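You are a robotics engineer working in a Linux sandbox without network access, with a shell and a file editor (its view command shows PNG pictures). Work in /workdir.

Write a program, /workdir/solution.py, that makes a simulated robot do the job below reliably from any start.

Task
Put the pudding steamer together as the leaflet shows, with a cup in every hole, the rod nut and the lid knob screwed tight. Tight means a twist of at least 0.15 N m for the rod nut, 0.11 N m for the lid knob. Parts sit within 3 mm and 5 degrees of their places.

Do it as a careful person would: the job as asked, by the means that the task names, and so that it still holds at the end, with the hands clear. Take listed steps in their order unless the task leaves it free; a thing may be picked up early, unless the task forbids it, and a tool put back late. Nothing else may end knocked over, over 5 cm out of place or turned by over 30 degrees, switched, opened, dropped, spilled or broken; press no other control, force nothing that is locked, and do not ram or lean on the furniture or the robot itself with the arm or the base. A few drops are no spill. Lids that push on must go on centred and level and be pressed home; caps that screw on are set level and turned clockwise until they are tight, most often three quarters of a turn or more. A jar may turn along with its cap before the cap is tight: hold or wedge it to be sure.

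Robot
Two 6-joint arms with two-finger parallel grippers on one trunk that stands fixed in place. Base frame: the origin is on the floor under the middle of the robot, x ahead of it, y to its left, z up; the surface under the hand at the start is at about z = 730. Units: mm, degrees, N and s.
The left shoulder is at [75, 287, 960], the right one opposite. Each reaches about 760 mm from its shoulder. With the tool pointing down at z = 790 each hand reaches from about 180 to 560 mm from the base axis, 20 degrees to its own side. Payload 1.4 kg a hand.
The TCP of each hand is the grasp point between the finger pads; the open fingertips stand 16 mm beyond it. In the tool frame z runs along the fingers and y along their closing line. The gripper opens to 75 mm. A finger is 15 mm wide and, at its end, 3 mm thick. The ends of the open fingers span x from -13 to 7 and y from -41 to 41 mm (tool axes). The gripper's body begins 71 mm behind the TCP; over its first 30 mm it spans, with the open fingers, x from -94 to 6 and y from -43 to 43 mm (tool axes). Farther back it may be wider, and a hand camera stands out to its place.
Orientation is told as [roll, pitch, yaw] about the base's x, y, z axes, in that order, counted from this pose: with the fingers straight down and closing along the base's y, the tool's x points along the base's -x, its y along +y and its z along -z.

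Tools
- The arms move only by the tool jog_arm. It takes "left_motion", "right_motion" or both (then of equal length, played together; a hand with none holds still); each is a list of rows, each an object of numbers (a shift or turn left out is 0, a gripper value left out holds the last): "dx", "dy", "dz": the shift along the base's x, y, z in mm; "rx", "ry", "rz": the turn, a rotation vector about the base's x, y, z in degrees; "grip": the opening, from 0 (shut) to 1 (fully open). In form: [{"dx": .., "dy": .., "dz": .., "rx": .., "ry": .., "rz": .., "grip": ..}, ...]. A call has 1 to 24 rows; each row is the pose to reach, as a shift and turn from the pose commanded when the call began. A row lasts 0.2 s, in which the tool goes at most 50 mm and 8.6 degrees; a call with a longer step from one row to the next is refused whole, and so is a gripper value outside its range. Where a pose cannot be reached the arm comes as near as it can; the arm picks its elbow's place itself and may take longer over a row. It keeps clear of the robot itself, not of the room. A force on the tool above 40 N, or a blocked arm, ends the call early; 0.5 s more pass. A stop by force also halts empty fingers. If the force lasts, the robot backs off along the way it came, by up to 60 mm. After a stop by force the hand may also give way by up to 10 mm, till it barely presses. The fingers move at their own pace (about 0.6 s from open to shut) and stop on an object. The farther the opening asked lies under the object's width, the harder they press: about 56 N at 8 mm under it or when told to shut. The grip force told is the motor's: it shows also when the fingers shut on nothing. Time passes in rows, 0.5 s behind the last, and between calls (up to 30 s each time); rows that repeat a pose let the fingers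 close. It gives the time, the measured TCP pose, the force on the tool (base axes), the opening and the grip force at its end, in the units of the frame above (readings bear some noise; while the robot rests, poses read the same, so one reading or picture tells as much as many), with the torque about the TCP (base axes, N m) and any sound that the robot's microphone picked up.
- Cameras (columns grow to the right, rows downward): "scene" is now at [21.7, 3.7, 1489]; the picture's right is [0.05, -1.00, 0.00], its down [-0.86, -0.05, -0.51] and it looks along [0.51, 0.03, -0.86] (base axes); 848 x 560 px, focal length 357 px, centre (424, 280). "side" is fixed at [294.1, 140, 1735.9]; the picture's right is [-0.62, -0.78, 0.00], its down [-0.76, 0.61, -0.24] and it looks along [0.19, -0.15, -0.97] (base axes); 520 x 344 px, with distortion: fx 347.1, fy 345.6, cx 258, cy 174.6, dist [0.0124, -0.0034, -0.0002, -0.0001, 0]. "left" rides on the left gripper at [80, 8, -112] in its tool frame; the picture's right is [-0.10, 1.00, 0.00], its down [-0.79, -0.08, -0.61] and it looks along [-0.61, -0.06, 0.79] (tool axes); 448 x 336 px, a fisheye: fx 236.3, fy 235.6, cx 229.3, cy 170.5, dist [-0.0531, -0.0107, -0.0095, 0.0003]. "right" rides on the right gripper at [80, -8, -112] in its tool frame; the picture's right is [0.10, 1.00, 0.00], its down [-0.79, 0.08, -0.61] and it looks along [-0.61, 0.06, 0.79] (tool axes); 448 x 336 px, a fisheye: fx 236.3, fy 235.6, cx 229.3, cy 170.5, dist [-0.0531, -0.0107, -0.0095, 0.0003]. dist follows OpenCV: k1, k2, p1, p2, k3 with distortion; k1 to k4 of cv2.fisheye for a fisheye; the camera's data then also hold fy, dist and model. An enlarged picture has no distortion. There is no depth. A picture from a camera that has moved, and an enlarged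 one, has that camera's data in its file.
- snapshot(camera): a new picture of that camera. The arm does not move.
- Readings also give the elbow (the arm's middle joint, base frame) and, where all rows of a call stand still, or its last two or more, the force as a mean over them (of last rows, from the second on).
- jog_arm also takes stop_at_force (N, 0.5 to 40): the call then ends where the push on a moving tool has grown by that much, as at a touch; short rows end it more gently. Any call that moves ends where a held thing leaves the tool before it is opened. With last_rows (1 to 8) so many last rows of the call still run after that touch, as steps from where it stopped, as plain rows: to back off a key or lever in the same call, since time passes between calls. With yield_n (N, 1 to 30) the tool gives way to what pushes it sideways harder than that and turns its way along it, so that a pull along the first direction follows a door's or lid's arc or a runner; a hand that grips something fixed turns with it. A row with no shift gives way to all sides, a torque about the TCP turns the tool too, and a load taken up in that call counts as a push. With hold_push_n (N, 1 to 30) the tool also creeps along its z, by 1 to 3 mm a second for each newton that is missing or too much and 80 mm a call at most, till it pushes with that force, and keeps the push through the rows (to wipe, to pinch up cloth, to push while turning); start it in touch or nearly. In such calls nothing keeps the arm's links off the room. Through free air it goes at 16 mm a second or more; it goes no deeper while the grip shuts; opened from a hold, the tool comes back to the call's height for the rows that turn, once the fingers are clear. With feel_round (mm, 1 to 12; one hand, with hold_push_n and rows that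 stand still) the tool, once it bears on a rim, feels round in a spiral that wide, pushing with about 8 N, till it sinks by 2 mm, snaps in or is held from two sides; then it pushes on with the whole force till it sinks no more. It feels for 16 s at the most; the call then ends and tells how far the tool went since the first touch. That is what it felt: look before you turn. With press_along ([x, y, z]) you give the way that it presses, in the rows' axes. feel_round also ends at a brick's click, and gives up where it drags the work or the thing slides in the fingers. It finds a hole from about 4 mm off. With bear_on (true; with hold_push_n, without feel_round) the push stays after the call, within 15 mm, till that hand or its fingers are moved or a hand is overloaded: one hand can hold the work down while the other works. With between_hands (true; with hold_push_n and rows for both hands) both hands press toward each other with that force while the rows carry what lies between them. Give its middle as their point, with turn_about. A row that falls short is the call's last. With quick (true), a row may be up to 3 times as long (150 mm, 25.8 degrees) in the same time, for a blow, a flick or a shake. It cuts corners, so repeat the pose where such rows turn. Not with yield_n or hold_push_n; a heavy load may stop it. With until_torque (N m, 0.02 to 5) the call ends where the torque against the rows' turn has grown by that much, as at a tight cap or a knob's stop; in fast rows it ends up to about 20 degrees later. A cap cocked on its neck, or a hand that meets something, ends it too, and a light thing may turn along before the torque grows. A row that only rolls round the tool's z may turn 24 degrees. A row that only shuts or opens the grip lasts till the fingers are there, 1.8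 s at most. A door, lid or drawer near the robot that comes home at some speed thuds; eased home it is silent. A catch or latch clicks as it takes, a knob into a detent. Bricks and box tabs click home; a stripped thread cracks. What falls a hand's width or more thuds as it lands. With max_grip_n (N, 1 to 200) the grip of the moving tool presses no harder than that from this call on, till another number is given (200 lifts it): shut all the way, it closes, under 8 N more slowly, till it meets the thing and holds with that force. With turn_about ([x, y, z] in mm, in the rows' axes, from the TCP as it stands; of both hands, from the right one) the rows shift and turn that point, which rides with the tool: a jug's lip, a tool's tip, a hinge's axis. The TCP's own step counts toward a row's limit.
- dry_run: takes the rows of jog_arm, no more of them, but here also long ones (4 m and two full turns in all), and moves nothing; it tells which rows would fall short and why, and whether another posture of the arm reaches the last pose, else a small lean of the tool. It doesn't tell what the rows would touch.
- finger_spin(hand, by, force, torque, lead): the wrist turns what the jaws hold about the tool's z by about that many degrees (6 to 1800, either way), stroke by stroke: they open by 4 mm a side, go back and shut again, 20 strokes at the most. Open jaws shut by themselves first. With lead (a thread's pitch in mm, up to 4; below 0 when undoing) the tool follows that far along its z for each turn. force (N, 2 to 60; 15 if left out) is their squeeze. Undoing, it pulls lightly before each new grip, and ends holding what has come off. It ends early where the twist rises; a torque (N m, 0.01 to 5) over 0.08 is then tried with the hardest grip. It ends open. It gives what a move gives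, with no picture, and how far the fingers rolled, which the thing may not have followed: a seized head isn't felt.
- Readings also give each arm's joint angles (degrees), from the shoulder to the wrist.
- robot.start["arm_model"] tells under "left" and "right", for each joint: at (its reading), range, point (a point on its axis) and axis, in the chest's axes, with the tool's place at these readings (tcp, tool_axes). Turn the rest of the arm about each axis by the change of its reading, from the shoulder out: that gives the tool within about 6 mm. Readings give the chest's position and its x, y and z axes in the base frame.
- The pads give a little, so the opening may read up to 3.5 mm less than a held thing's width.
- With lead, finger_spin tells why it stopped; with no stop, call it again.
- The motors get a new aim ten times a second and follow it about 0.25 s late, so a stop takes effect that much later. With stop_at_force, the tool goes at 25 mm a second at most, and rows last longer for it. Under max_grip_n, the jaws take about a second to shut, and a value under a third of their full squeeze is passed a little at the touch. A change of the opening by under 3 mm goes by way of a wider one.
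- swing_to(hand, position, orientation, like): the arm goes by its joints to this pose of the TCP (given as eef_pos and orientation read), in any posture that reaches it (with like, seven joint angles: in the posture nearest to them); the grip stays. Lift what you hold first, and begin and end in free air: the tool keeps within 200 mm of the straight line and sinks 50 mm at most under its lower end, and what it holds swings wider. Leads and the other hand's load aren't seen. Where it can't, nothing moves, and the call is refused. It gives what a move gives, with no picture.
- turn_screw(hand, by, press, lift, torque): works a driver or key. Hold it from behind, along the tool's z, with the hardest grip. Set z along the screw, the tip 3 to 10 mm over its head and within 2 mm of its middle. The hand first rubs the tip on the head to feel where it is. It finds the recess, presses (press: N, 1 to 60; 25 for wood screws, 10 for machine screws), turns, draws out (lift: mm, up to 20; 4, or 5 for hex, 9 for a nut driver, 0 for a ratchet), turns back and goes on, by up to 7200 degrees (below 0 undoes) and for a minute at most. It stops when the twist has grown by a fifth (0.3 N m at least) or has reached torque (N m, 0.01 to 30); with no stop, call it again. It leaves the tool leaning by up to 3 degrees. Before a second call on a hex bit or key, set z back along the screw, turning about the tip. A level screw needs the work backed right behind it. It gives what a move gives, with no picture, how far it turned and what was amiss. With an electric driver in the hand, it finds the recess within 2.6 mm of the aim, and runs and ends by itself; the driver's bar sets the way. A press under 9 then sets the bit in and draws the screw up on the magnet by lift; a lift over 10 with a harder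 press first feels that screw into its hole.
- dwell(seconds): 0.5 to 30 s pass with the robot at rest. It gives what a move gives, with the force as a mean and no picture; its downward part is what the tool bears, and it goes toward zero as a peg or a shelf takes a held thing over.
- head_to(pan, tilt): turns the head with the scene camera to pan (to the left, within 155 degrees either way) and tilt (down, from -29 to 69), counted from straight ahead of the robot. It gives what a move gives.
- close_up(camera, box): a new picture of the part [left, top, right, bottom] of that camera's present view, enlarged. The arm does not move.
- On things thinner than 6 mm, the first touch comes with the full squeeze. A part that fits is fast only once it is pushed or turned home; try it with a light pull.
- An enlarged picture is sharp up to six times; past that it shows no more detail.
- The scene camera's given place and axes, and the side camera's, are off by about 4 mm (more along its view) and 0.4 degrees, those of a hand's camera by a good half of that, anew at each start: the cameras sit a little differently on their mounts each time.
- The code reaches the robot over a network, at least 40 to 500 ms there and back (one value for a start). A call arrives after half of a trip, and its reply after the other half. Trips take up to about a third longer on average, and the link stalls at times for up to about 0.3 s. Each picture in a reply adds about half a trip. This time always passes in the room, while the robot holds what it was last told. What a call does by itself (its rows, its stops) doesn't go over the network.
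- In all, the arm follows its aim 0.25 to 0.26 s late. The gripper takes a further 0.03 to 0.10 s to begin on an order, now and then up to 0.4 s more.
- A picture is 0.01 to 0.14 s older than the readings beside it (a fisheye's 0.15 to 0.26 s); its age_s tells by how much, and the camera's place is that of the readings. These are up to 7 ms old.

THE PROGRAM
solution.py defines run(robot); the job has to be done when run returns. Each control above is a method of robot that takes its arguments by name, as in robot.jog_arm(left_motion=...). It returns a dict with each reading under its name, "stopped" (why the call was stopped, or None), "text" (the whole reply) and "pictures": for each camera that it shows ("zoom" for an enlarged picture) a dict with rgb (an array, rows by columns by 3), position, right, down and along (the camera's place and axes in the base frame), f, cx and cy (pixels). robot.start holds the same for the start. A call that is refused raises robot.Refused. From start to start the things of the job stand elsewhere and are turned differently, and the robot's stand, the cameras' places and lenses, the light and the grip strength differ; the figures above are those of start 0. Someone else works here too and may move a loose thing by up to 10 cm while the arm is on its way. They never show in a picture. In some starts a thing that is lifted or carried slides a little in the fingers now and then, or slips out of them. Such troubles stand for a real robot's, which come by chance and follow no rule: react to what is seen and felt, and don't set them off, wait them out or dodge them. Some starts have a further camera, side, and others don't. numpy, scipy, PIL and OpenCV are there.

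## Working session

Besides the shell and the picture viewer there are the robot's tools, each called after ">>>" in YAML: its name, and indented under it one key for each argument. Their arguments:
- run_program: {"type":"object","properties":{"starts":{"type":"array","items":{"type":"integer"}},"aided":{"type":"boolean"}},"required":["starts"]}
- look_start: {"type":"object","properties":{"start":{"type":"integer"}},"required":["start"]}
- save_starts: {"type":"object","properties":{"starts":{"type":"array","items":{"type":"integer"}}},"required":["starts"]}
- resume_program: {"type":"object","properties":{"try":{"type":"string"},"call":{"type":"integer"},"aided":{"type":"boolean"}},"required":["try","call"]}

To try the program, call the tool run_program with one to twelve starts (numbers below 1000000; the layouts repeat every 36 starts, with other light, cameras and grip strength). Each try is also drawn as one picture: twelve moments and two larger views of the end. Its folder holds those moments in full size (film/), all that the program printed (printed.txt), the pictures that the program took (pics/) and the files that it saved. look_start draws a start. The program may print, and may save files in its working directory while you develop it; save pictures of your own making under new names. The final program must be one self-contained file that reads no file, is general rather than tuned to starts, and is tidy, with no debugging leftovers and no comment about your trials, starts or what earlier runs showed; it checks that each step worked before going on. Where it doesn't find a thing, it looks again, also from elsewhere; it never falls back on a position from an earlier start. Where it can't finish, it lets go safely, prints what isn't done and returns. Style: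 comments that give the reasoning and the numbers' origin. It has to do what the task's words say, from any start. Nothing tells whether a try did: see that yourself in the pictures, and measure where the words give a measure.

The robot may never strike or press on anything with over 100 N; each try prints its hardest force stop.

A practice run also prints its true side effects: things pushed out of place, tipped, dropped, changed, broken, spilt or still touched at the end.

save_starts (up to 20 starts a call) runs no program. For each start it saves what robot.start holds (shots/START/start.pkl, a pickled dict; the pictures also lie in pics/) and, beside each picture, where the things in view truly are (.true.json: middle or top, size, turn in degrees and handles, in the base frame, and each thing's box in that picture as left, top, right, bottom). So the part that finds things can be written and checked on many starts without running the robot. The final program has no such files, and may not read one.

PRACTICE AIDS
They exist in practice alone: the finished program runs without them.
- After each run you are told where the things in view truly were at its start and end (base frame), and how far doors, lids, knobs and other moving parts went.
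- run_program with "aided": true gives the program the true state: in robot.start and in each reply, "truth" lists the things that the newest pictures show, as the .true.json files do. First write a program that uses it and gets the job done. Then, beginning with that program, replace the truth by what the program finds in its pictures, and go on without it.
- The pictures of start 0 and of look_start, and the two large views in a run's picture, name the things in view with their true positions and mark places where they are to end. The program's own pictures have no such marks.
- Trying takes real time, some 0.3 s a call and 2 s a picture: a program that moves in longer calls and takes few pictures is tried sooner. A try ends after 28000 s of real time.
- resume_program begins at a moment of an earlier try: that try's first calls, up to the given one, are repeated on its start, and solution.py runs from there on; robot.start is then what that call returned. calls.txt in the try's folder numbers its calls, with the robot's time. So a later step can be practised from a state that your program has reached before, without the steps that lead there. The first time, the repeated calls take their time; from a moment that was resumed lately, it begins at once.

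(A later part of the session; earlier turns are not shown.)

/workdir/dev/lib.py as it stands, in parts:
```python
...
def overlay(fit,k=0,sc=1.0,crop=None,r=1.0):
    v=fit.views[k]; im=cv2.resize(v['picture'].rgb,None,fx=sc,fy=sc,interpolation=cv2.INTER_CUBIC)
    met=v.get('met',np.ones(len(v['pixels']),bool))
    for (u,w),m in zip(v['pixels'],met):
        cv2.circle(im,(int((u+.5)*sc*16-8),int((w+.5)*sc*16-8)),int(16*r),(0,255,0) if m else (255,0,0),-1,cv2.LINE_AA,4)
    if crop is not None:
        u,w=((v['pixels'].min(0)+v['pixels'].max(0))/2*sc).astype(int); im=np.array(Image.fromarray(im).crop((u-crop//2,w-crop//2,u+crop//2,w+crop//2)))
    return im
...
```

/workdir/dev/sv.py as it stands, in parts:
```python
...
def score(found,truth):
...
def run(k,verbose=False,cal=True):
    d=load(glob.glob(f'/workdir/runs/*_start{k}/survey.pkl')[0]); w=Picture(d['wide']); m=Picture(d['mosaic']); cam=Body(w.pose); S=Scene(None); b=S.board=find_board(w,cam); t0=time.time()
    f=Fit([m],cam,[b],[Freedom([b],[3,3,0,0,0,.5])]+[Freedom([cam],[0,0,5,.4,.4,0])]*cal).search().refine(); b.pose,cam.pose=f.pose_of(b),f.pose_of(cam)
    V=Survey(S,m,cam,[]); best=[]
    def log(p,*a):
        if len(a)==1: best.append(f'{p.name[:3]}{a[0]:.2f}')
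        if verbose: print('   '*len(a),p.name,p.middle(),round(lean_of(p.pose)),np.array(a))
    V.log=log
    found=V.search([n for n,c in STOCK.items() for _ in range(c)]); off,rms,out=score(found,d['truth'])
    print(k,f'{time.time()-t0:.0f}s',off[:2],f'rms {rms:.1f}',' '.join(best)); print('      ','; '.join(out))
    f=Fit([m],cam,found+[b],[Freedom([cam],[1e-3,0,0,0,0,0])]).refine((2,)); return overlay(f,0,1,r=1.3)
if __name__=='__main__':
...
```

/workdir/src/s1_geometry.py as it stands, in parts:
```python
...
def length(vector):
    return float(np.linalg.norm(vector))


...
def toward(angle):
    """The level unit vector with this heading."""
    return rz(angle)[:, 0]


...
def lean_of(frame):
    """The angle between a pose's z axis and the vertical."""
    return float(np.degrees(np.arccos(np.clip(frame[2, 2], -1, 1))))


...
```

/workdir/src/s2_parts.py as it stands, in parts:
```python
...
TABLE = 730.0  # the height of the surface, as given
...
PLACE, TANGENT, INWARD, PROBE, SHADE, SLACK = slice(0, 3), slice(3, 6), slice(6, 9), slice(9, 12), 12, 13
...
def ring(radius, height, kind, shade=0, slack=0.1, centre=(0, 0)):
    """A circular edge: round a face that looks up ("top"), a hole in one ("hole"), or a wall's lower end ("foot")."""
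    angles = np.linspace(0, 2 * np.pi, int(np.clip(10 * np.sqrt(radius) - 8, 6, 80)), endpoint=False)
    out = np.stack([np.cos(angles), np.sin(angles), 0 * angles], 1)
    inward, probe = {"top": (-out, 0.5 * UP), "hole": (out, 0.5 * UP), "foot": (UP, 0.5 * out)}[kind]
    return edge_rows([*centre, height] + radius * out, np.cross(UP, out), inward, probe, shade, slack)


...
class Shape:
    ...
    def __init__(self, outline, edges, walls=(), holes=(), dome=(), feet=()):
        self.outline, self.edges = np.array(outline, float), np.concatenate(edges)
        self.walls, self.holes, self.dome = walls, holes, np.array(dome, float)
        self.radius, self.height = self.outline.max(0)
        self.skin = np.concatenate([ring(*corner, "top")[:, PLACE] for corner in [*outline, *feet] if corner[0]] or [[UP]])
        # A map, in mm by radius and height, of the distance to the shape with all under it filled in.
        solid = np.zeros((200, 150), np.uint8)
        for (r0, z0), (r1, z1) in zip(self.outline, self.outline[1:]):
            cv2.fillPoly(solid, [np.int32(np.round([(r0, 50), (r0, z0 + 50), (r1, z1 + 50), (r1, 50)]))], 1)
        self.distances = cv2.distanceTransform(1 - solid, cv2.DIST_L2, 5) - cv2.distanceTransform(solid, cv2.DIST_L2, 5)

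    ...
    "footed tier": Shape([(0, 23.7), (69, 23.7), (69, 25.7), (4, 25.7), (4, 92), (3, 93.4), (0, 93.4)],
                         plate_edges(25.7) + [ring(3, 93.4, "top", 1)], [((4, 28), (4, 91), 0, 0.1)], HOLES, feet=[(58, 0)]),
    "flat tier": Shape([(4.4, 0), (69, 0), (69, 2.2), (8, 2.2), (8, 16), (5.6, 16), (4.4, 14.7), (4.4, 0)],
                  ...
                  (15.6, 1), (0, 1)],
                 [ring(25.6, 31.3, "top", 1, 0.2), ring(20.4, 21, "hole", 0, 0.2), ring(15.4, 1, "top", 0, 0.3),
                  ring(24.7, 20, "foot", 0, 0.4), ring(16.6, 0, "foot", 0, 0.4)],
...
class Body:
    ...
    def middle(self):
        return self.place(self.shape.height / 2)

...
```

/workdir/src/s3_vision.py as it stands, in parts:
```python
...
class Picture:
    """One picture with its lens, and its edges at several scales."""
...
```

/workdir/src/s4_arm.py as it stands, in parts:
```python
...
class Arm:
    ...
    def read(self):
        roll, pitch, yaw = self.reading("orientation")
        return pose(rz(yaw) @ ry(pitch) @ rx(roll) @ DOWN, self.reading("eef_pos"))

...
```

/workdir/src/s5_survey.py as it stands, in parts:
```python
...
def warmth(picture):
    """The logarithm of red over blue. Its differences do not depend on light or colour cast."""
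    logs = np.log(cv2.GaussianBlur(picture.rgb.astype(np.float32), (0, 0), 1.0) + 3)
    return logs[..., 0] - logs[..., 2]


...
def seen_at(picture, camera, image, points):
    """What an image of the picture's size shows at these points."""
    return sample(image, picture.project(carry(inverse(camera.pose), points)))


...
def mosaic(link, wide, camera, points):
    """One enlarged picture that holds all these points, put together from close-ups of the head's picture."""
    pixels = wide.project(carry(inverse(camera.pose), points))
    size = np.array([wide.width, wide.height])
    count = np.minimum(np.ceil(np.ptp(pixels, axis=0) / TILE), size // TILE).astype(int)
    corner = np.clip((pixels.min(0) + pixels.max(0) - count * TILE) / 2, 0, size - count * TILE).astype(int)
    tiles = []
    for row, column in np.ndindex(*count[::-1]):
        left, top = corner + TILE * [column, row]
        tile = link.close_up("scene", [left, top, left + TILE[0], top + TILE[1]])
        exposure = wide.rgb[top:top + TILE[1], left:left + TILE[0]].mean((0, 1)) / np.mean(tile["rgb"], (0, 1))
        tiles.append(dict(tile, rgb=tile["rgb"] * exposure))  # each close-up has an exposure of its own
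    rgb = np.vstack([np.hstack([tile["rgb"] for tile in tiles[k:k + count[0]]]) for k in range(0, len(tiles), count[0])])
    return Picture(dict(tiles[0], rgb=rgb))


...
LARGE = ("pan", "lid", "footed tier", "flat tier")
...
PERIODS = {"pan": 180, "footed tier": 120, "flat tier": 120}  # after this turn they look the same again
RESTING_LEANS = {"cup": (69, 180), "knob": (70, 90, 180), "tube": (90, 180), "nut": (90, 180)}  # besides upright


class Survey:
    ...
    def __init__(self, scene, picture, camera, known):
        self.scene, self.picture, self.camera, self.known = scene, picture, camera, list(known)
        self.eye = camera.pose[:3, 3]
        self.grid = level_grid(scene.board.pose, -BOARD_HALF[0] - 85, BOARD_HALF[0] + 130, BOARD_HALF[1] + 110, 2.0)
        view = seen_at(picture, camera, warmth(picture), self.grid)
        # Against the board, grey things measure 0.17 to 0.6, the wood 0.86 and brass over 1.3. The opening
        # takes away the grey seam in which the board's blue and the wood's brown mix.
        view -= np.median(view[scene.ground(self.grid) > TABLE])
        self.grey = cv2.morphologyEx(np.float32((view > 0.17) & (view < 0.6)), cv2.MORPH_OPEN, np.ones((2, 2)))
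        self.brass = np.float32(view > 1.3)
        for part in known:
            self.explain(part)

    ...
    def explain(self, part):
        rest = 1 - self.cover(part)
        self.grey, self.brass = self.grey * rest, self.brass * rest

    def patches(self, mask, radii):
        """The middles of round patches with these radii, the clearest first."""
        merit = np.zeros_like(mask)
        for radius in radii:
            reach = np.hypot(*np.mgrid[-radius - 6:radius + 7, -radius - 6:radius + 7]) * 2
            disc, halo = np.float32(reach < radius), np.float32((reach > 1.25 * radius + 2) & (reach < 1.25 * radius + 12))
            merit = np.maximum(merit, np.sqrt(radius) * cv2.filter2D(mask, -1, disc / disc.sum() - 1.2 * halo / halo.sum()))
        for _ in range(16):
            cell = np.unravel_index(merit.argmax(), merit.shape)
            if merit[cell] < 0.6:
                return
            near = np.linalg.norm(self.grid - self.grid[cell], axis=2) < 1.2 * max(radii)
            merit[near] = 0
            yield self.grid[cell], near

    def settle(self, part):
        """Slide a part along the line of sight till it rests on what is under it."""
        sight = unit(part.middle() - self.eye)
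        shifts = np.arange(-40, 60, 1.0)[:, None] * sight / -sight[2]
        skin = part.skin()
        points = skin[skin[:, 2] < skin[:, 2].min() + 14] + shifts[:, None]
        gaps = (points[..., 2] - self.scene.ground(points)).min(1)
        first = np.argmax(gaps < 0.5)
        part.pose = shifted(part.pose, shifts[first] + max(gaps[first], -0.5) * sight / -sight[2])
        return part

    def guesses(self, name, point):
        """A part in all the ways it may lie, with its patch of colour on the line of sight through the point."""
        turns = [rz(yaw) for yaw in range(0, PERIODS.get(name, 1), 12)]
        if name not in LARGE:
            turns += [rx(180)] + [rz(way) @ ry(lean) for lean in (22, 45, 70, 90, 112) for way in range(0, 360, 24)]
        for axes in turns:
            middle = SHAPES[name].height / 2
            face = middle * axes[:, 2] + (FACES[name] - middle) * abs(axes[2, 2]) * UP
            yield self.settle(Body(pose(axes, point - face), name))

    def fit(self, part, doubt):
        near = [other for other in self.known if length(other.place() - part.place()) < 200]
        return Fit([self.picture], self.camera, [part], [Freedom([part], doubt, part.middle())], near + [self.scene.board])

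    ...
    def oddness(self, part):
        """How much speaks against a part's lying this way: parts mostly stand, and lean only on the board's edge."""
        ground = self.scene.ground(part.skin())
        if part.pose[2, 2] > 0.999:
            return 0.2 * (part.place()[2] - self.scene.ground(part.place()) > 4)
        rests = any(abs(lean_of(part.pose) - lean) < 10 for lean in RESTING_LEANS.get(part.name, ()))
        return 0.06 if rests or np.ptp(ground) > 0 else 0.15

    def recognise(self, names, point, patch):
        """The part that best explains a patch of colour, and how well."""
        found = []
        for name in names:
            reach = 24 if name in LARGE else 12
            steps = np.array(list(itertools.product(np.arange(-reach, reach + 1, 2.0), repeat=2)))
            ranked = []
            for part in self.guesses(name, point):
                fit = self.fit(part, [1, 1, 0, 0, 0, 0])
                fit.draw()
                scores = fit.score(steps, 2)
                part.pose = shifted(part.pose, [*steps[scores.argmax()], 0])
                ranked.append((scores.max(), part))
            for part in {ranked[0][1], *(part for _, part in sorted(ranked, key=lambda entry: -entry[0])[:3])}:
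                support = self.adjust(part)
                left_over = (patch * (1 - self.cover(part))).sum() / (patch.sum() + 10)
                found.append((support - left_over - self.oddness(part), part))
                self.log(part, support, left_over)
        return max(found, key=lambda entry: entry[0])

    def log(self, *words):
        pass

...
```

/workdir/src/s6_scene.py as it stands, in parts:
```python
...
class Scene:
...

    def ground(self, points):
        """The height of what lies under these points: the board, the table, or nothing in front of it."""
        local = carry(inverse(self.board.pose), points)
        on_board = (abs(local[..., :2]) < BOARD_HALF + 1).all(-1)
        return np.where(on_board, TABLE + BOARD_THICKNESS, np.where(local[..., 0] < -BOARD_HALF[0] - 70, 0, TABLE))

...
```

```bash
cd /workdir && python - <<'E'
s=open('src/s2_parts.py').read()
s=s.replace('''[ring(*corner, "top")[:, PLACE] for corner in [*outline, *feet] if corner[0]] or [[UP]])''','''[ring(*corner, "top")[:, PLACE] for corner in outline] + [np.reshape(feet, (-1, 3))])''')
s=s.replace('''HOLES, feet=[(58, 0)]),''','''HOLES,
                         feet=[51 * toward(angle) for angle in (60, 180, 300)]),''')
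s=s.replace('''[ring(25.6, 31.3, "top", 1, 0.2), ring(20.4, 21, "hole", 0, 0.2), ring(15.4, 1, "top", 0, 0.3),''','''[ring(25.6, 31.3, "top", 1, 0.2), ring(20.4, 21, "hole", 0, 0.2), ring(15.4, 1, "top", 0, 0.3),''')
open('src/s2_parts.py','w').write(s)
s=open('src/s6_scene.py').read()
s=s.replace("def ground(self, points):","def ground(self, points, margin=1.0):").replace("BOARD_HALF + 1)","BOARD_HALF + margin)").replace("- 70, 0, TABLE)","- 85, 0, TABLE)")
open('src/s6_scene.py','w').write(s)
s=open('src/s5_survey.py').read()
s=s.replace("return Picture(dict(tiles[0], rgb=rgb))","return Picture(dict(tiles[0], rgb=rgb * 130 / rgb.mean()))  # as bright as the edges' thresholds expect")
a=s.index("        view = seen_at(picture, camera, warmth(picture), self.grid)\n        # Against"); b=s.index("        for part in known:")
s=s[:a]+'''        warm = warmth(picture)
        warm -= np.median(seen_at(picture, camera, warm, self.grid)[scene.ground(self.grid) > TABLE])
        # Against the board, grey things measure 0.17 to 0.6, the wood 0.86 and brass over 1.3. The opening
        # takes away the grey seam in which the board's blue and the wood's brown mix.
        grey = cv2.morphologyEx(np.float32((warm > 0.17) & (warm < 0.62)), cv2.MORPH_OPEN, np.ones((3, 3)))
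        self.grey, self.brass = (seen_at(picture, camera, cv2.blur(mask, (3, 3)), self.grid) for mask in (grey, np.float32(warm > 1.3)))
'''+s[b:]
s=s.replace("self.scene.ground(points)).min(1)","self.scene.ground(points, -2.5)).min(1)")
s=s.replace("range(0, PERIODS.get(name, 1), 12)","range(0, PERIODS.get(name, 1), 5)")
s=s.replace("for lean in (22, 45, 70, 90, 112) for way in range(0, 360, 24)]","for lean in LEANS[name] for way in range(0, 360, 15)]")
s=s.replace('''RESTING_LEANS = {"cup": (69, 180), "knob": (70, 90, 180), "tube": (90, 180), "nut": (90, 180)}  # besides upright
''','''# How a small part may lean: first as it lies on its side, then as it does on the board's edge.
LEANS = {"cup": (69, 22, 45, 95), "knob": (70, 90, 22, 45), "tube": (90, 70, 20), "nut": (90, 65, 25)}
''')
s=s.replace("rests = any(abs(lean_of(part.pose) - lean) < 10 for lean in RESTING_LEANS.get(part.name, ()))","rests = part.name in LEANS and min(abs(lean_of(part.pose) - lean) for lean in (LEANS[part.name][0], 180)) < 8")
s=s.replace("scores = fit.score(steps, 2)","scores = fit.score(steps, 3)").replace("key=lambda entry: -entry[0])[:3])}","key=lambda entry: -entry[0])[:4])}")
s=s.replace("for _ in range(16):","for _ in range(24):")
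a=s.index("        found = []\n        for names, colour"); 
s=s[:a]+'''        found, wanted = [], list(wanted)
        for names, colour, radii in ((LARGE, "grey", (70,)), (("nut",), "brass", (11,)), (("cup", "knob", "tube"), "grey", (8, 15, 24))):
            doubtful = []
            for point, near in self.patches(getattr(self, colour), radii):
                missing, patch = [name for name in names if name in wanted], getattr(self, colour) * near
                if missing and patch.sum() > 5:
                    merit, part = self.recognise(missing, point, patch)
                    self.log(part, merit)
                    if merit > 0.6:
                        self.accept(part, wanted, found)
                    elif merit > 0.35:
                        doubtful.append((merit, part))
            for _, part in sorted(doubtful, key=lambda entry: -entry[0]):
                if part.name in wanted and all(length(part.middle() - other.middle()) > 20 for other in self.known):
                    self.accept(part, wanted, found)
        return found

    def accept(self, part, wanted, found):
        wanted.remove(part.name)
        found.append(part)
        self.known.append(part)
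        self.explain(part)
'''
open('src/s5_survey.py','w').write(s)
s=open('dev/sv.py').read()
s=s.replace("m=Picture(d['mosaic']);","m=Picture(dict(d['mosaic'],rgb=d['mosaic']['rgb']*(130/d['mosaic']['rgb'].mean())));").replace("return overlay(f,0,1,r=1.3)","m.rgb=np.uint8(m.rgb.clip(0,255)); return overlay(f,0,1,r=1.3)")
open('dev/sv.py','w').write(s)
E
cd dev; export OMP_NUM_THREADS=1 OPENBLAS_NUM_THREADS=1; python sv.py 36 37 39 40 44 46 > /tmp/a.txt 2>&1 & python sv.py 48 50 51 52 53 55; wait; cat /tmp/a.txt
```

```text
48 15s [2.25 0.64] rms 1.5 pan0.83 lid0.93 foo0.97 fla0.04 fla0.87 nut0.92 cup0.91 cup0.87 cup0.87 cup0.88 cup0.88 cup0.44 kno0.79 cup0.17 tub0.72 cup0.25 cup0.32 cup0.23 cup0.42 cup0.26 cup0.35 cup0.25 cup0.13 cup0.09 cup0.23 cup0.12 cup0.23 cup0.09 cup-0.09 cup0.13
       cup[-4.79 -0.6  -5.35] lean 0/70; cup[ 0.11  0.08 -0.08] lean 23/24; lid[ 2.19  0.89 -1.  ] lean 0/0
50 10s [-4.   11.59] rms 0.8 pan0.78 lid0.88 foo0.84 fla0.82 nut0.87 cup0.92 cup0.92 cup0.90 cup0.89 cup0.84 cup0.85 kno0.70 tub0.15 tub0.12 tub-0.10 tub-0.01 tub0.06 tub0.15 tub0.72
       cup[ 0.28 -0.26  0.33] lean 21/22
51 14s [-1.94  2.28] rms 0.9 lid0.87 pan0.76 foo0.92 fla0.89 nut0.92 cup0.90 cup0.88 cup0.87 cup0.86 cup0.88 cup0.91 kno0.25 tub0.30 tub-0.08 kno-0.04 tub0.15 tub0.71 kno0.18 kno-0.05 kno0.10 kno0.25 kno-0.20 kno0.05 kno0.09 kno-0.03 kno-0.23 kno-0.29 kno-0.09 kno-0.05
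       nut[ 1.99 -1.14  0.18] lean 2/0; MISSING knob[ 320. -212.  745.]
52 16s [-0.76  6.08] rms 2.6 foo0.90 fla0.84 lid0.92 pan0.38 pan0.71 nut0.97 cup0.85 cup0.86 cup0.93 cup0.87 cup0.83 cup0.38 kno0.82 cup0.05 cup0.18 cup0.17 cup0.21 cup0.24 cup0.21 cup0.22 cup0.20 tub0.28 cup0.22 cup0.18 tub0.16 cup0.30 cup0.32 cup0.07 cup0.28 cup0.23
       MISSING tube[ 370. -257.  750.]; cup[ 0.4   0.64 -0.19] lean 23/24; cup[-7.02  3.81  1.76] lean 45/70; lid[ 3.04  0.32 -1.  ] lean 0/0
53 15s [ 5.61 -0.33] rms 2.8 lid0.93 fla0.88 foo0.91 pan0.75 nut0.92 cup0.94 cup0.88 cup0.90 cup0.86 cup0.86 cup0.49 kno0.78 cup0.21 cup0.13 cup0.28 cup0.30 cup0.28 cup0.21 cup0.31 tub0.19 cup0.16 cup0.28 cup0.25 tub0.81 cup0.32 cup0.24 cup0.33 cup0.25 cup0.04
       tube[-3.41  0.91  0.05] lean 0/0; flat tier[-1.58 -1.26  0.  ] lean 0/0; cup[-7.7   0.7  -5.35] lean 0/70; lid[ 3.25 -0.47 -1.  ] lean 0/0; knob[-2.04 -0.09 -0.4 ] lean 0/0
55 14s [-1.46 -4.63] rms 1.3 pan0.77 lid0.88 fla0.85 foo0.90 nut0.88 cup0.86 cup0.82 cup0.89 cup0.87 cup0.91 cup0.28 kno0.85 cup0.46 cup0.41 cup0.31 cup0.41 cup0.26 cup0.30 tub0.32 cup0.35 tub0.27 cup0.29 cup0.44 tub0.73 cup0.30 cup0.06 cup0.15 cup0.05 cup0.08
       cup[-4.23  0.89 -5.35] lean 0/70
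36 10s [-5.13  5.21] rms 1.2 pan0.81 lid0.86 fla0.87 foo0.97 nut0.84 cup0.88 cup0.89 cup0.90 cup0.86 cup0.91 cup0.84 kno0.11 kno0.76 tub-0.10 tub-0.07 tub0.13 tub0.07 tub-0.05 tub-0.07 tub0.08 tub0.62
       MISSING tube[ 430. -191.  762.]; nut[ 2.67 -1.31  0.15] lean 2/0; FALSE tube[535.18 -54.29 750.36]
37 10s [5.77 6.42] rms 0.9 pan0.76 lid0.92 fla0.87 foo0.83 nut0.96 cup0.89 cup0.88 cup0.86 cup0.86 cup0.89 cup0.86 kno0.82 tub0.21 tub-0.11 tub-0.09 tub0.10 tub-0.09 tub0.05 tub0.16 tub-0.09 tub0.72
       footed tier[-0.62 -0.71  0.52] lean 9/9; cup[ 0.14 -0.31 -0.26] lean 22/23; lid[ 2.49  0.95 -1.  ] lean 0/0
39 17s [ 0.4  -5.65] rms 0.7 lid0.89 pan0.79 fla0.86 foo0.96 nut0.92 cup0.83 cup0.79 cup0.89 cup0.92 cup0.88 kno0.84 cup0.37 cup0.30 cup0.43 cup0.22 cup0.26 tub0.18 cup0.22 cup0.14 cup0.22 cup0.34 cup0.21 tub0.09 cup0.16 tub0.22 cup-0.00 tub0.48 tub0.80 cup0.04
       MISSING cup[219. 228. 751.]; FALSE cup[ 488.4  -163.22  768.78]
40 11s [-2.1   2.02] rms 1.4 pan0.79 lid0.90 fla0.82 foo0.96 nut0.89 cup0.91 cup0.87 cup0.82 cup0.85 cup0.86 cup0.82 kno0.86 tub0.07 tub0.02 tub-0.14 tub-0.15 tub0.11 tub0.05 tub-0.10 tub0.01 tub0.15 tub0.04 tub0.15 tub0.02 tub0.20 tub0.74
       flat tier[2.47 0.04 0.  ] lean 0/0; cup[-1.84 -0.57 -0.12] lean 23/23
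44 14s [4.98 2.8 ] rms 2.4 pan0.82 lid0.55 foo0.95 fla0.87 lid0.41 lid0.32 lid0.33 lid0.10 lid0.17 lid-0.03 lid-0.16 lid0.19 lid0.04 lid0.22 lid-0.15 lid0.23 lid0.10 lid0.27 lid-0.12 lid0.13 lid0.16 lid-0.26 lid-0.06 lid-0.16 nut0.96 cup0.87 cup0.82 cup0.90 cup0.92 cup0.87 cup0.45 cup0.27 kno0.80 tub0.29 cup0.19 tub0.73 cup0.29 cup0.40 cup0.43 cup0.35 cup0.17 cup0.22 cup0.22 cup0.13 cup0.25 cup0.09 cup0.11 cup0.35 cup-0.03
       flat tier[2.78 0.21 0.  ] lean 0/0; cup[-5.95 -0.8  -5.35] lean 0/70; lid[-0.54  4.34 -1.  ] lean 0/0
46 11s [-3.5   4.29] rms 0.5 lid0.85 pan0.74 fla0.85 foo0.90 nut0.53 nut0.38 nut0.42 nut0.38 nut0.53 nut0.29 nut0.12 nut0.39 nut0.31 nut0.37 nut0.21 cup0.82 cup0.75 cup0.88 cup0.86 cup0.85 cup0.90 kno0.69 tub0.14 tub-0.01 tub0.21 tub-0.07 tub0.23 tub0.20 tub-0.07 tub0.67
       nut[-1.29  0.05 -3.15] lean 0/90
```

```bash
cd /workdir; ls; ls src dev; wc -l src/*.py dev/*.py; cat src/s1_geometry.py src/s2_parts.py
```

```text
dev
pics
runs
shots
solution.py
src
start0
dev:
__pycache__
aid.py
ba.py
base.py
bundle.pkl
dims.py
err0.py
err1.py
err2.py
err3.py
exp_nut1.py
exp_nut2.py
fit0.py
fit1.py
geo1.py
kin.py
lib.py
lidfit.py
lidfit2.py
mont.py
odd.py
off.py
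range.py
refit.py
stiff.py
sv.py
t1.py
t10.py
t11.py
t12.py
t13.py
t2.py
t3.py
t4.py
t5.py
t6.py
t7.py
t8.py
t9.py
tr6.py

src:
s1_geometry.py
s2_parts.py
s3_vision.py
s4_arm.py
s5_survey.py
s6_scene.py
s7_hands.py
   109 src/s1_geometry.py
   236 src/s2_parts.py
   226 src/s3_vision.py
   242 src/s4_arm.py
   201 src/s5_survey.py
    49 src/s6_scene.py
   200 src/s7_hands.py
    62 dev/aid.py
    49 dev/ba.py
    84 dev/base.py
    58 dev/dims.py
    41 dev/err0.py
    18 dev/err1.py
    20 dev/err2.py
    10 dev/err3.py
    21 dev/exp_nut1.py
    17 dev/exp_nut2.py
    93 dev/fit0.py
    24 dev/fit1.py
    21 dev/geo1.py
    38 dev/kin.py
    38 dev/lib.py
    16 dev/lidfit.py
    23 dev/lidfit2.py
    12 dev/mont.py
    14 dev/odd.py
     6 dev/off.py
    17 dev/range.py
     8 dev/refit.py
     9 dev/stiff.py
    28 dev/sv.py
    10 dev/t1.py
    25 dev/t10.py
    11 dev/t11.py
    11 dev/t12.py
    15 dev/t13.py
    17 dev/t2.py
    18 dev/t3.py
    36 dev/t4.py
    26 dev/t5.py
    19 dev/t6.py
    32 dev/t7.py
    13 dev/t8.py
    20 dev/t9.py
     6 dev/tr6.py
  2249 total
import itertools

import cv2
import numpy as np

# ======================================================================================
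# Geometry. Poses are 4 x 4 matrices; lengths are in mm and angles in degrees.
# ======================================================================================

UP = np.array([0.0, 0.0, 1.0])
DOWN = np.diag([-1.0, 1.0, -1.0])  # the tool's axes at orientation [0, 0, 0]
RANDOM = np.random.default_rng(0)


class Trouble(Exception):
    """A step did not work; the message says what was seen or felt."""


def turn(vector):
    """Rotation matrix of a rotation vector."""
    return cv2.Rodrigues(np.radians(np.asarray(vector, float)))[0]


def turn_of(matrix):
    """Rotation vector of a rotation matrix."""
    return np.degrees(cv2.Rodrigues(np.ascontiguousarray(matrix))[0].ravel())


def rx(angle):
    return turn([angle, 0, 0])


def ry(angle):
    return turn([0, angle, 0])


def rz(angle):
    return turn([0, 0, angle])


def pose(rotation=np.eye(3), place=(0, 0, 0)):
    result = np.eye(4)
    result[:3, :3], result[:3, 3] = rotation, place
    return result


def inverse(frame):
    return pose(frame[:3, :3].T, -frame[:3, :3].T @ frame[:3, 3])


def carry(frame, points):
    """Points given in a frame, told in that frame's parent."""
    return np.asarray(points, float) @ frame[:3, :3].T + frame[:3, 3]


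def shifted(frame, shift):
    return pose(frame[:3, :3], frame[:3, 3] + shift)


def turned(frame, rotation, pivot):
    return pose(rotation @ frame[:3, :3], rotation @ (frame[:3, 3] - pivot) + pivot)


def nudged(frame, step, pivot=None):
    """A pose after a step of three shifts and three turns, the turns about the pivot."""
    return shifted(turned(frame, turn(step[3:]), frame[:3, 3] if pivot is None else pivot), step[:3])


def step_between(start, end):
    return np.r_[end[:3, 3] - start[:3, 3], turn_of(end[:3, :3] @ start[:3, :3].T)]


def length(vector):
    return float(np.linalg.norm(vector))


def unit(vectors):
    return vectors / (np.linalg.norm(vectors, axis=-1, keepdims=True) + 1e-12)


def heading(vector):
    return float(np.degrees(np.arctan2(vector[1], vector[0])))


def toward(angle):
    """The level unit vector with this heading."""
    return rz(angle)[:, 0]


def wrap(angle, period=360.0):
    return (angle + period / 2) % period - period / 2


def lean_of(frame):
    """The angle between a pose's z axis and the vertical."""
    return float(np.degrees(np.arccos(np.clip(frame[2, 2], -1, 1))))


def swing(start, end):
    """The shortest rotation that takes one unit vector to another."""
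    axis = np.cross(start, end)
    return turn(unit(axis) * np.degrees(np.arctan2(length(axis), start @ end)))


def tool_axes(yaw, pitch):
    """The tool's axes with the closing line level and the fingers pitched forward from straight down."""
    return rz(yaw) @ ry(-pitch) @ DOWN


# ======================================================================================
# The steamer's parts. Each is a solid of revolution with its origin in the middle of its
# underside; the sizes were measured on the parts in enlarged pictures.
# ======================================================================================

TABLE = 730.0  # the height of the surface, as given
BOARD_THICKNESS = 12.0
BOARD_HALF = np.array([170.0, 319.5])

# Columns of an edge point: where it is, the way its edge runs, the way into the face it bounds,
# a point just off the surface for testing sight, whether that face is the brighter side (+1),
# the darker (-1) or either (0), and by how many mm the drawing may be off.
PLACE, TANGENT, INWARD, PROBE, SHADE, SLACK = slice(0, 3), slice(3, 6), slice(6, 9), slice(9, 12), 12, 13


def edge_rows(place, tangent, inward, probe, shade, slack):
    columns = np.broadcast_arrays(place, tangent, inward, place + probe)
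    return np.c_[np.hstack(columns), np.tile([shade, slack], (len(place), 1))]


def ring(radius, height, kind, shade=0, slack=0.1, centre=(0, 0)):
    """A circular edge: round a face that looks up ("top"), a hole in one ("hole"), or a wall's lower end ("foot")."""
    angles = np.linspace(0, 2 * np.pi, int(np.clip(10 * np.sqrt(radius) - 8, 6, 80)), endpoint=False)
    out = np.stack([np.cos(angles), np.sin(angles), 0 * angles], 1)
    inward, probe = {"top": (-out, 0.5 * UP), "hole": (out, 0.5 * UP), "foot": (UP, 0.5 * out)}[kind]
    return edge_rows([*centre, height] + radius * out, np.cross(UP, out), inward, probe, shade, slack)


def line(start, end, inward, shade=0, slack=0.1, spacing=3.0):
    start, end = np.array(start, float), np.array(end, float)
    count = max(2, int(length(end - start) / spacing))
    places = start + (np.arange(count)[:, None] + 0.5) / count * (end - start)
    return edge_rows(places, unit(end - start), inward, 0.5 * UP - 0.5 * np.array(inward), shade, slack)


def rectangle(near, far, half_width, height, **style):
    """The outline of a level face that runs along x."""
    corners = np.array([[near, -half_width, height], [far, -half_width, height],
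                        [far, half_width, height], [near, half_width, height]])
    return np.concatenate([line(a, b, np.cross(UP, unit(b - a)), **style)
                           for a, b in zip(corners, np.roll(corners, -1, 0))])


class Shape:
    """A turned shape: its outline as (radius, height), its edges, and walls whose contours show."""

    def __init__(self, outline, edges, walls=(), holes=(), dome=(), feet=()):
        self.outline, self.edges = np.array(outline, float), np.concatenate(edges)
        self.walls, self.holes, self.dome = walls, holes, np.array(dome, float)
        self.radius, self.height = self.outline.max(0)
        self.skin = np.concatenate([ring(*corner, "top")[:, PLACE] for corner in outline] + [np.reshape(feet, (-1, 3))])
        # A map, in mm by radius and height, of the distance to the shape with all under it filled in.
        solid = np.zeros((200, 150), np.uint8)
        for (r0, z0), (r1, z1) in zip(self.outline, self.outline[1:]):
            cv2.fillPoly(solid, [np.int32(np.round([(r0, 50), (r0, z0 + 50), (r1, z1 + 50), (r1, 50)]))], 1)
        self.distances = cv2.distanceTransform(1 - solid, cv2.DIST_L2, 5) - cv2.distanceTransform(solid, cv2.DIST_L2, 5)

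    def distance(self, points):
        """How far points (in the shape's axes) are from it; below zero inside, and true up to 50 mm."""
        radius, height = np.hypot(points[:, 0], points[:, 1]), points[:, 2]
        return self.distances[np.clip(height + 50.5, 0, 199).astype(int), np.clip(radius + 0.5, 0, 149).astype(int)]

    def edges_from(self, frame, eye):
        """All edge points, with the contours as they run when seen from the eye."""
        rows = [self.edges]
        local = carry(inverse(frame), eye)
        for (r0, z0), (r1, z1), shade, slack in self.walls:
            taper = (r1 - r0) / (z1 - z0)
            cosine = (r0 + taper * (local[2] - z0)) / (length(local[:2]) + 1e-9)
            if abs(cosine) < 1:
                for side in (-1, 1):
                    out = toward(heading(local) + side * np.degrees(np.arccos(cosine)))
                    rows.append(line(r0 * out + z0 * UP, r1 * out + z1 * UP, -out, shade, slack, 2.5))
        for below, corner, above in zip(self.dome, self.dome[1:], self.dome[2:]):
            # A dome's contour runs where the slope below a corner and the slope above it face different ways.
            points = ring(*corner, "top", 0, 0.4)
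            out, sight = -points[:, INWARD], local - points[:, PLACE]
            facing = [(out * sight).sum(1) * dz - sight[:, 2] * dr > 0 for dr, dz in (corner - below, above - corner)]
            points[:, INWARD] -= UP
            points[:, PROBE] += 0.5 * out
            rows.append(points[facing[0] != facing[1]])
        rows = np.concatenate(rows)
        axes = frame[:3, :3].T
        return np.c_[carry(frame, rows[:, PLACE]), rows[:, TANGENT] @ axes, rows[:, INWARD] @ axes,
                     carry(frame, rows[:, PROBE]), rows[:, SHADE:]]

    def hides(self, points, eye):
        """Whether the shape stands between each point and the eye (both in its own axes)."""
        rays, middle = eye - points, UP * self.height / 2 - points
        share = np.clip((rays * middle).sum(1) / (rays ** 2).sum(1), 0, 1)
        near = np.linalg.norm(middle - share[:, None] * rays, axis=1) < np.hypot(self.radius, self.height / 2)
        result = np.zeros(len(points), bool)
        if not near.any():
            return result
        (x, y, z), (dx, dy, dz) = points[near].T[:, :, None], rays[near].T[:, :, None]
        (r0, z0), (r1, z1) = self.outline[:-1].T, self.outline[1:].T
        level = z0 == z1
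        taper = (r1 - r0) / np.where(level, 1, z1 - z0)
        radius, growth = r0 + taper * (z - z0), taper * dz
        a, b, c = dx * dx + dy * dy - growth ** 2, x * dx + y * dy - radius * growth, x * x + y * y - radius ** 2
        with np.errstate(invalid="ignore", divide="ignore"):
            for sign in (-1, 1):
                t = np.where(level, (z0 - z) / dz, (-b + sign * np.sqrt(b * b - a * c)) / a)
                hit_x, hit_y, hit_z = x + t * dx, y + t * dy, z + t * dz
                reach = np.hypot(hit_x, hit_y)
                hit = (t > 0) & (t < 1) & np.where(level, (reach - r0) * (reach - r1) < 0, (hit_z - z0) * (hit_z - z1) < 0)
                for hole_x, hole_y in self.holes:
                    hit &= np.hypot(hit_x - hole_x, hit_y - hole_y) > HOLE_RADIUS
                result[near] |= hit.any(1)
        return result


class Board(Shape):
    """The board that the parts are laid out on; its origin is in the middle of its top."""

    def hides(self, points, eye):
        crossing = points + (eye - points) * (points[:, 2:] / (points[:, 2:] - eye[2]))
        return (points[:, 2] < 0) & (abs(crossing[:, :2]) < BOARD_HALF).all(1)


HOLE_RADIUS = 21.8
HOLES = [41.0 * toward(angle)[:2] for angle in (0, 120, 240)]
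STEAM_HOLES = [radius * toward(angle + side)[:2] for angle in (60, 180, 300)
               for radius, side in ((30, 0), (44, 0), (58, 0), (56, 14), (56, -14))]
DOME = [(75.9, 1), (74.2, 58.9), (71.1, 65.1), (64.3, 69.8), (55.6, 74.6), (42, 80.3), (22, 85.3), (3, 87.8)]


def plate_edges(height):
    return ([ring(69, height, "top", 1)] + [ring(HOLE_RADIUS, height, "hole", 1, centre=hole) for hole in HOLES]
            + [ring(2, height, "hole", 1, 0.2, hole) for hole in STEAM_HOLES])


def bore_edges(height):
    """The mouth of the tube or of the flat tier's hub: a bright face, a chamfer and the dark bore."""
    return [ring(8, height, "top", 1), ring(5.6, height, "hole", 1, 0.15), ring(4.4, height - 1.3, "hole", 1, 0.15)]


SHAPES = {
    "board": Board([(0, 0)], [rectangle(-BOARD_HALF[0], BOARD_HALF[0], BOARD_HALF[1], 0, slack=1.0, spacing=15)]),
    "pan": Shape([(0, 0), (72, 0), (74, 32), (80, 34), (81, 45.3), (79, 45.3), (78, 34), (72, 34), (71, 2), (0, 2)],
                 [ring(81, 45.3, "top", 1, 0.3)] + [rectangle(*ends, 19.5, 29.5, slack=0.8) for ends in ((-103, -60), (60, 103))]),
    "footed tier": Shape([(0, 23.7), (69, 23.7), (69, 25.7), (4, 25.7), (4, 92), (3, 93.4), (0, 93.4)],
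                         plate_edges(25.7) + [ring(3, 93.4, "top", 1)], [((4, 28), (4, 91), 0, 0.1)], HOLES,
                         feet=[51 * toward(angle) for angle in (60, 180, 300)]),
    "flat tier": Shape([(4.4, 0), (69, 0), (69, 2.2), (8, 2.2), (8, 16), (5.6, 16), (4.4, 14.7), (4.4, 0)],
                       plate_edges(2.2) + bore_edges(16), [((8, 3), (8, 16), 0, 0.1)], HOLES),
    "cup": Shape([(0, 0), (16.6, 0), (21.2, 19.8), (24.7, 20), (24.7, 30), (25.5, 31.3), (23.9, 31.3), (23.9, 21), (20.4, 21),
                  (15.6, 1), (0, 1)],
                 [ring(25.6, 31.3, "top", 1, 0.2), ring(20.4, 21, "hole", 0, 0.2), ring(15.4, 1, "top", 0, 0.3),
                  ring(24.7, 20, "foot", 0, 0.4), ring(16.6, 0, "foot", 0, 0.4)],
                 [((16.6, 0), (21.2, 19.8), 0, 0.4), ((24.7, 20), (24.7, 30), 0, 0.4)]),
    "tube": Shape([(4.4, 0), (8, 0), (8, 40), (5.6, 40), (4.4, 38.7), (4.4, 0)],
                  bore_edges(40) + [ring(8, 0, "foot")], [((8, 1), (8, 39), 0, 0.1)]),
    "nut": Shape([(4.1, 0), (9, 0), (9, 5), (12.4, 5), (12.4, 17), (11.5, 17.7), (4.1, 17.7), (4.1, 0)],
                 [ring(12.3, 17.2, "top", 1, 0.4), ring(4.1, 17.7, "hole", 1), ring(12.4, 5, "foot", 0, 0.4),
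                  ring(9, 0, "foot", 0, 0.2)], [((12.5, 5), (12.5, 17), 0, 0.3), ((9, 0), (9, 5), 0, 0.2)]),
    # The lid's wall mirrors what is round it, so its edges there count for little.
    "lid": Shape(DOME + [(3, 96.8), (1.7, 98), (0, 98)], [ring(75.9, 1, "foot", 0, 2), ring(3, 87.8, "foot", 0, 0.2), ring(1.7, 98, "top")],
                 [(*DOME[:2], 0, 2), ((3, 88), (3, 96.8), 0, 0.1)], dome=DOME),
    "knob": Shape([(0, 0), (10.8, 0), (10.8, 12), (16, 14), (16, 24.2), (13.1, 27.2), (0, 27.2)],
                  [ring(13.1, 27.2, "top"), ring(16, 24.2, "top"), ring(16, 14, "foot", -1, 0.3),
                   ring(10.8, 0, "foot", -1, 0.3)], [((16, 14), (16, 24), -1, 0.1), ((10.8, 0), (10.8, 12), -1, 0.2)]),
}


# Upright posts that stand for what is not round, each as (x, y, radius, height): the pan's handles and the board's pegs.
POSTS = {"pan": [(side * x, y, 11, 30) for side in (-1, 1) for x in (80, 94) for y in (-10, 10)],
         "board": [(-110, y, 5, 12) for y in (-142, -202)]}


class Gripper:
    """The gripper at one opening, in the tool's axes. A finger is a three-cornered plate: its edge on the
    camera's side is straight, its end 10 mm wide and 3 mm thick, and its far edge slants back at 45 degrees."""

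    def __init__(self, opening):
        self.half = opening / 2

    @staticmethod
    def thickness(depth):
        return np.interp(depth, [-50, -10, 16], [24, 7.7, 2.9])

    def edges_from(self, frame, eye):
        """The fingers' outline as the hand's camera sees it; this is only used in the tool's axes."""
        rows = []
        for side in (-1, 1):
            tip, knee, root = ([5.5, side * (self.half + self.thickness(z)), z] for z in (16, -10, -30))
            across = np.array([0, side, 0])
            rows += [line(tip, knee, -across, -1, 0.2, 1.5), line(knee, root, -across, -1, 0.3, 1.5),
                     line([5.5, side * self.half, 16], tip, -UP, -1, 0.1, 0.5),
                     line([-4.5, side * self.half, 16], [-40, side * self.half, -20], across, -1, 0.3)]
        return np.concatenate(rows)

    def hides(self, points, eye):
        """Whether a finger or the body, each grown by 1.5 mm, stands between each point and the eye."""
        blocks = [[((1, 0, 0), 7), ((0, 0, 1), 17.5), ((-1, 0, 1.1), 24), ((0, -side, 0), 1.5 - self.half),
                   ((0, side, 0.3), self.half + 9.2), ((0, 0, -1), 70)] for side in (-1, 1)]
        blocks.append([((1, 0, 0), 9), ((-1, 0, 0), 96), ((0, 1, 0), 65), ((0, -1, 0), 65), ((0, 0, 1), -56), ((0, 0, -1), 200)])
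        result = np.zeros(len(points), bool)
        for block in blocks:
            normals, limits = (np.array(column, float) for column in zip(*block))
            rate = (eye - points) @ normals.T + 1e-9
            crossing = (limits - points @ normals.T) / rate
            result |= np.where(rate < 0, crossing, 0).max(1).clip(0) < np.where(rate > 0, crossing, 1).min(1).clip(None, 1)
        return result

    def points(self):
        """Points on the fingers, the body and the camera, for keeping clear of things."""
        rim = [(5.5, z) for z in range(16, -57, -8)] + [(-4.5 - s, 16 - s) for s in range(0, 45, 5)] + [(-64, -38), (-80, -48)]
        fingers = [(x, side * (self.half + outer * self.thickness(z)), z) for x, z in rim for side in (-1, 1) for outer in (0, 1)]
        body = itertools.product((-94, -70, -45, -20, 6), (-50, -25, 0, 25, 50), (-58, -100))
        camera = itertools.product((65, 82, 99), (-22, 0, 22), (-100, -118, -136))
        return np.array(fingers + list(body) + list(camera), float)


KNOWN = np.array([0.4, 0.4, 0.2, 0.15, 0.15, 0.3])  # the doubt in the pose of a part at rest that has been seen well


class Body:
    """Anything with a pose; a part also has a name and a shape."""

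    def __init__(self, frame, name=None, shape=None):
        self.pose, self.name, self.shape = frame, name, shape or SHAPES.get(name)
        self.doubt = KNOWN  # standard deviations of the pose: three shifts and three turns, in the base's axes
        self.on = None  # the part it has been fitted to

    def place(self, height=0.0):
        """The point on its axis at this height."""
        return carry(self.pose, height * UP)

    def middle(self):
        return self.place(self.shape.height / 2)

    def skin(self):
        return carry(self.pose, self.shape.skin)
```

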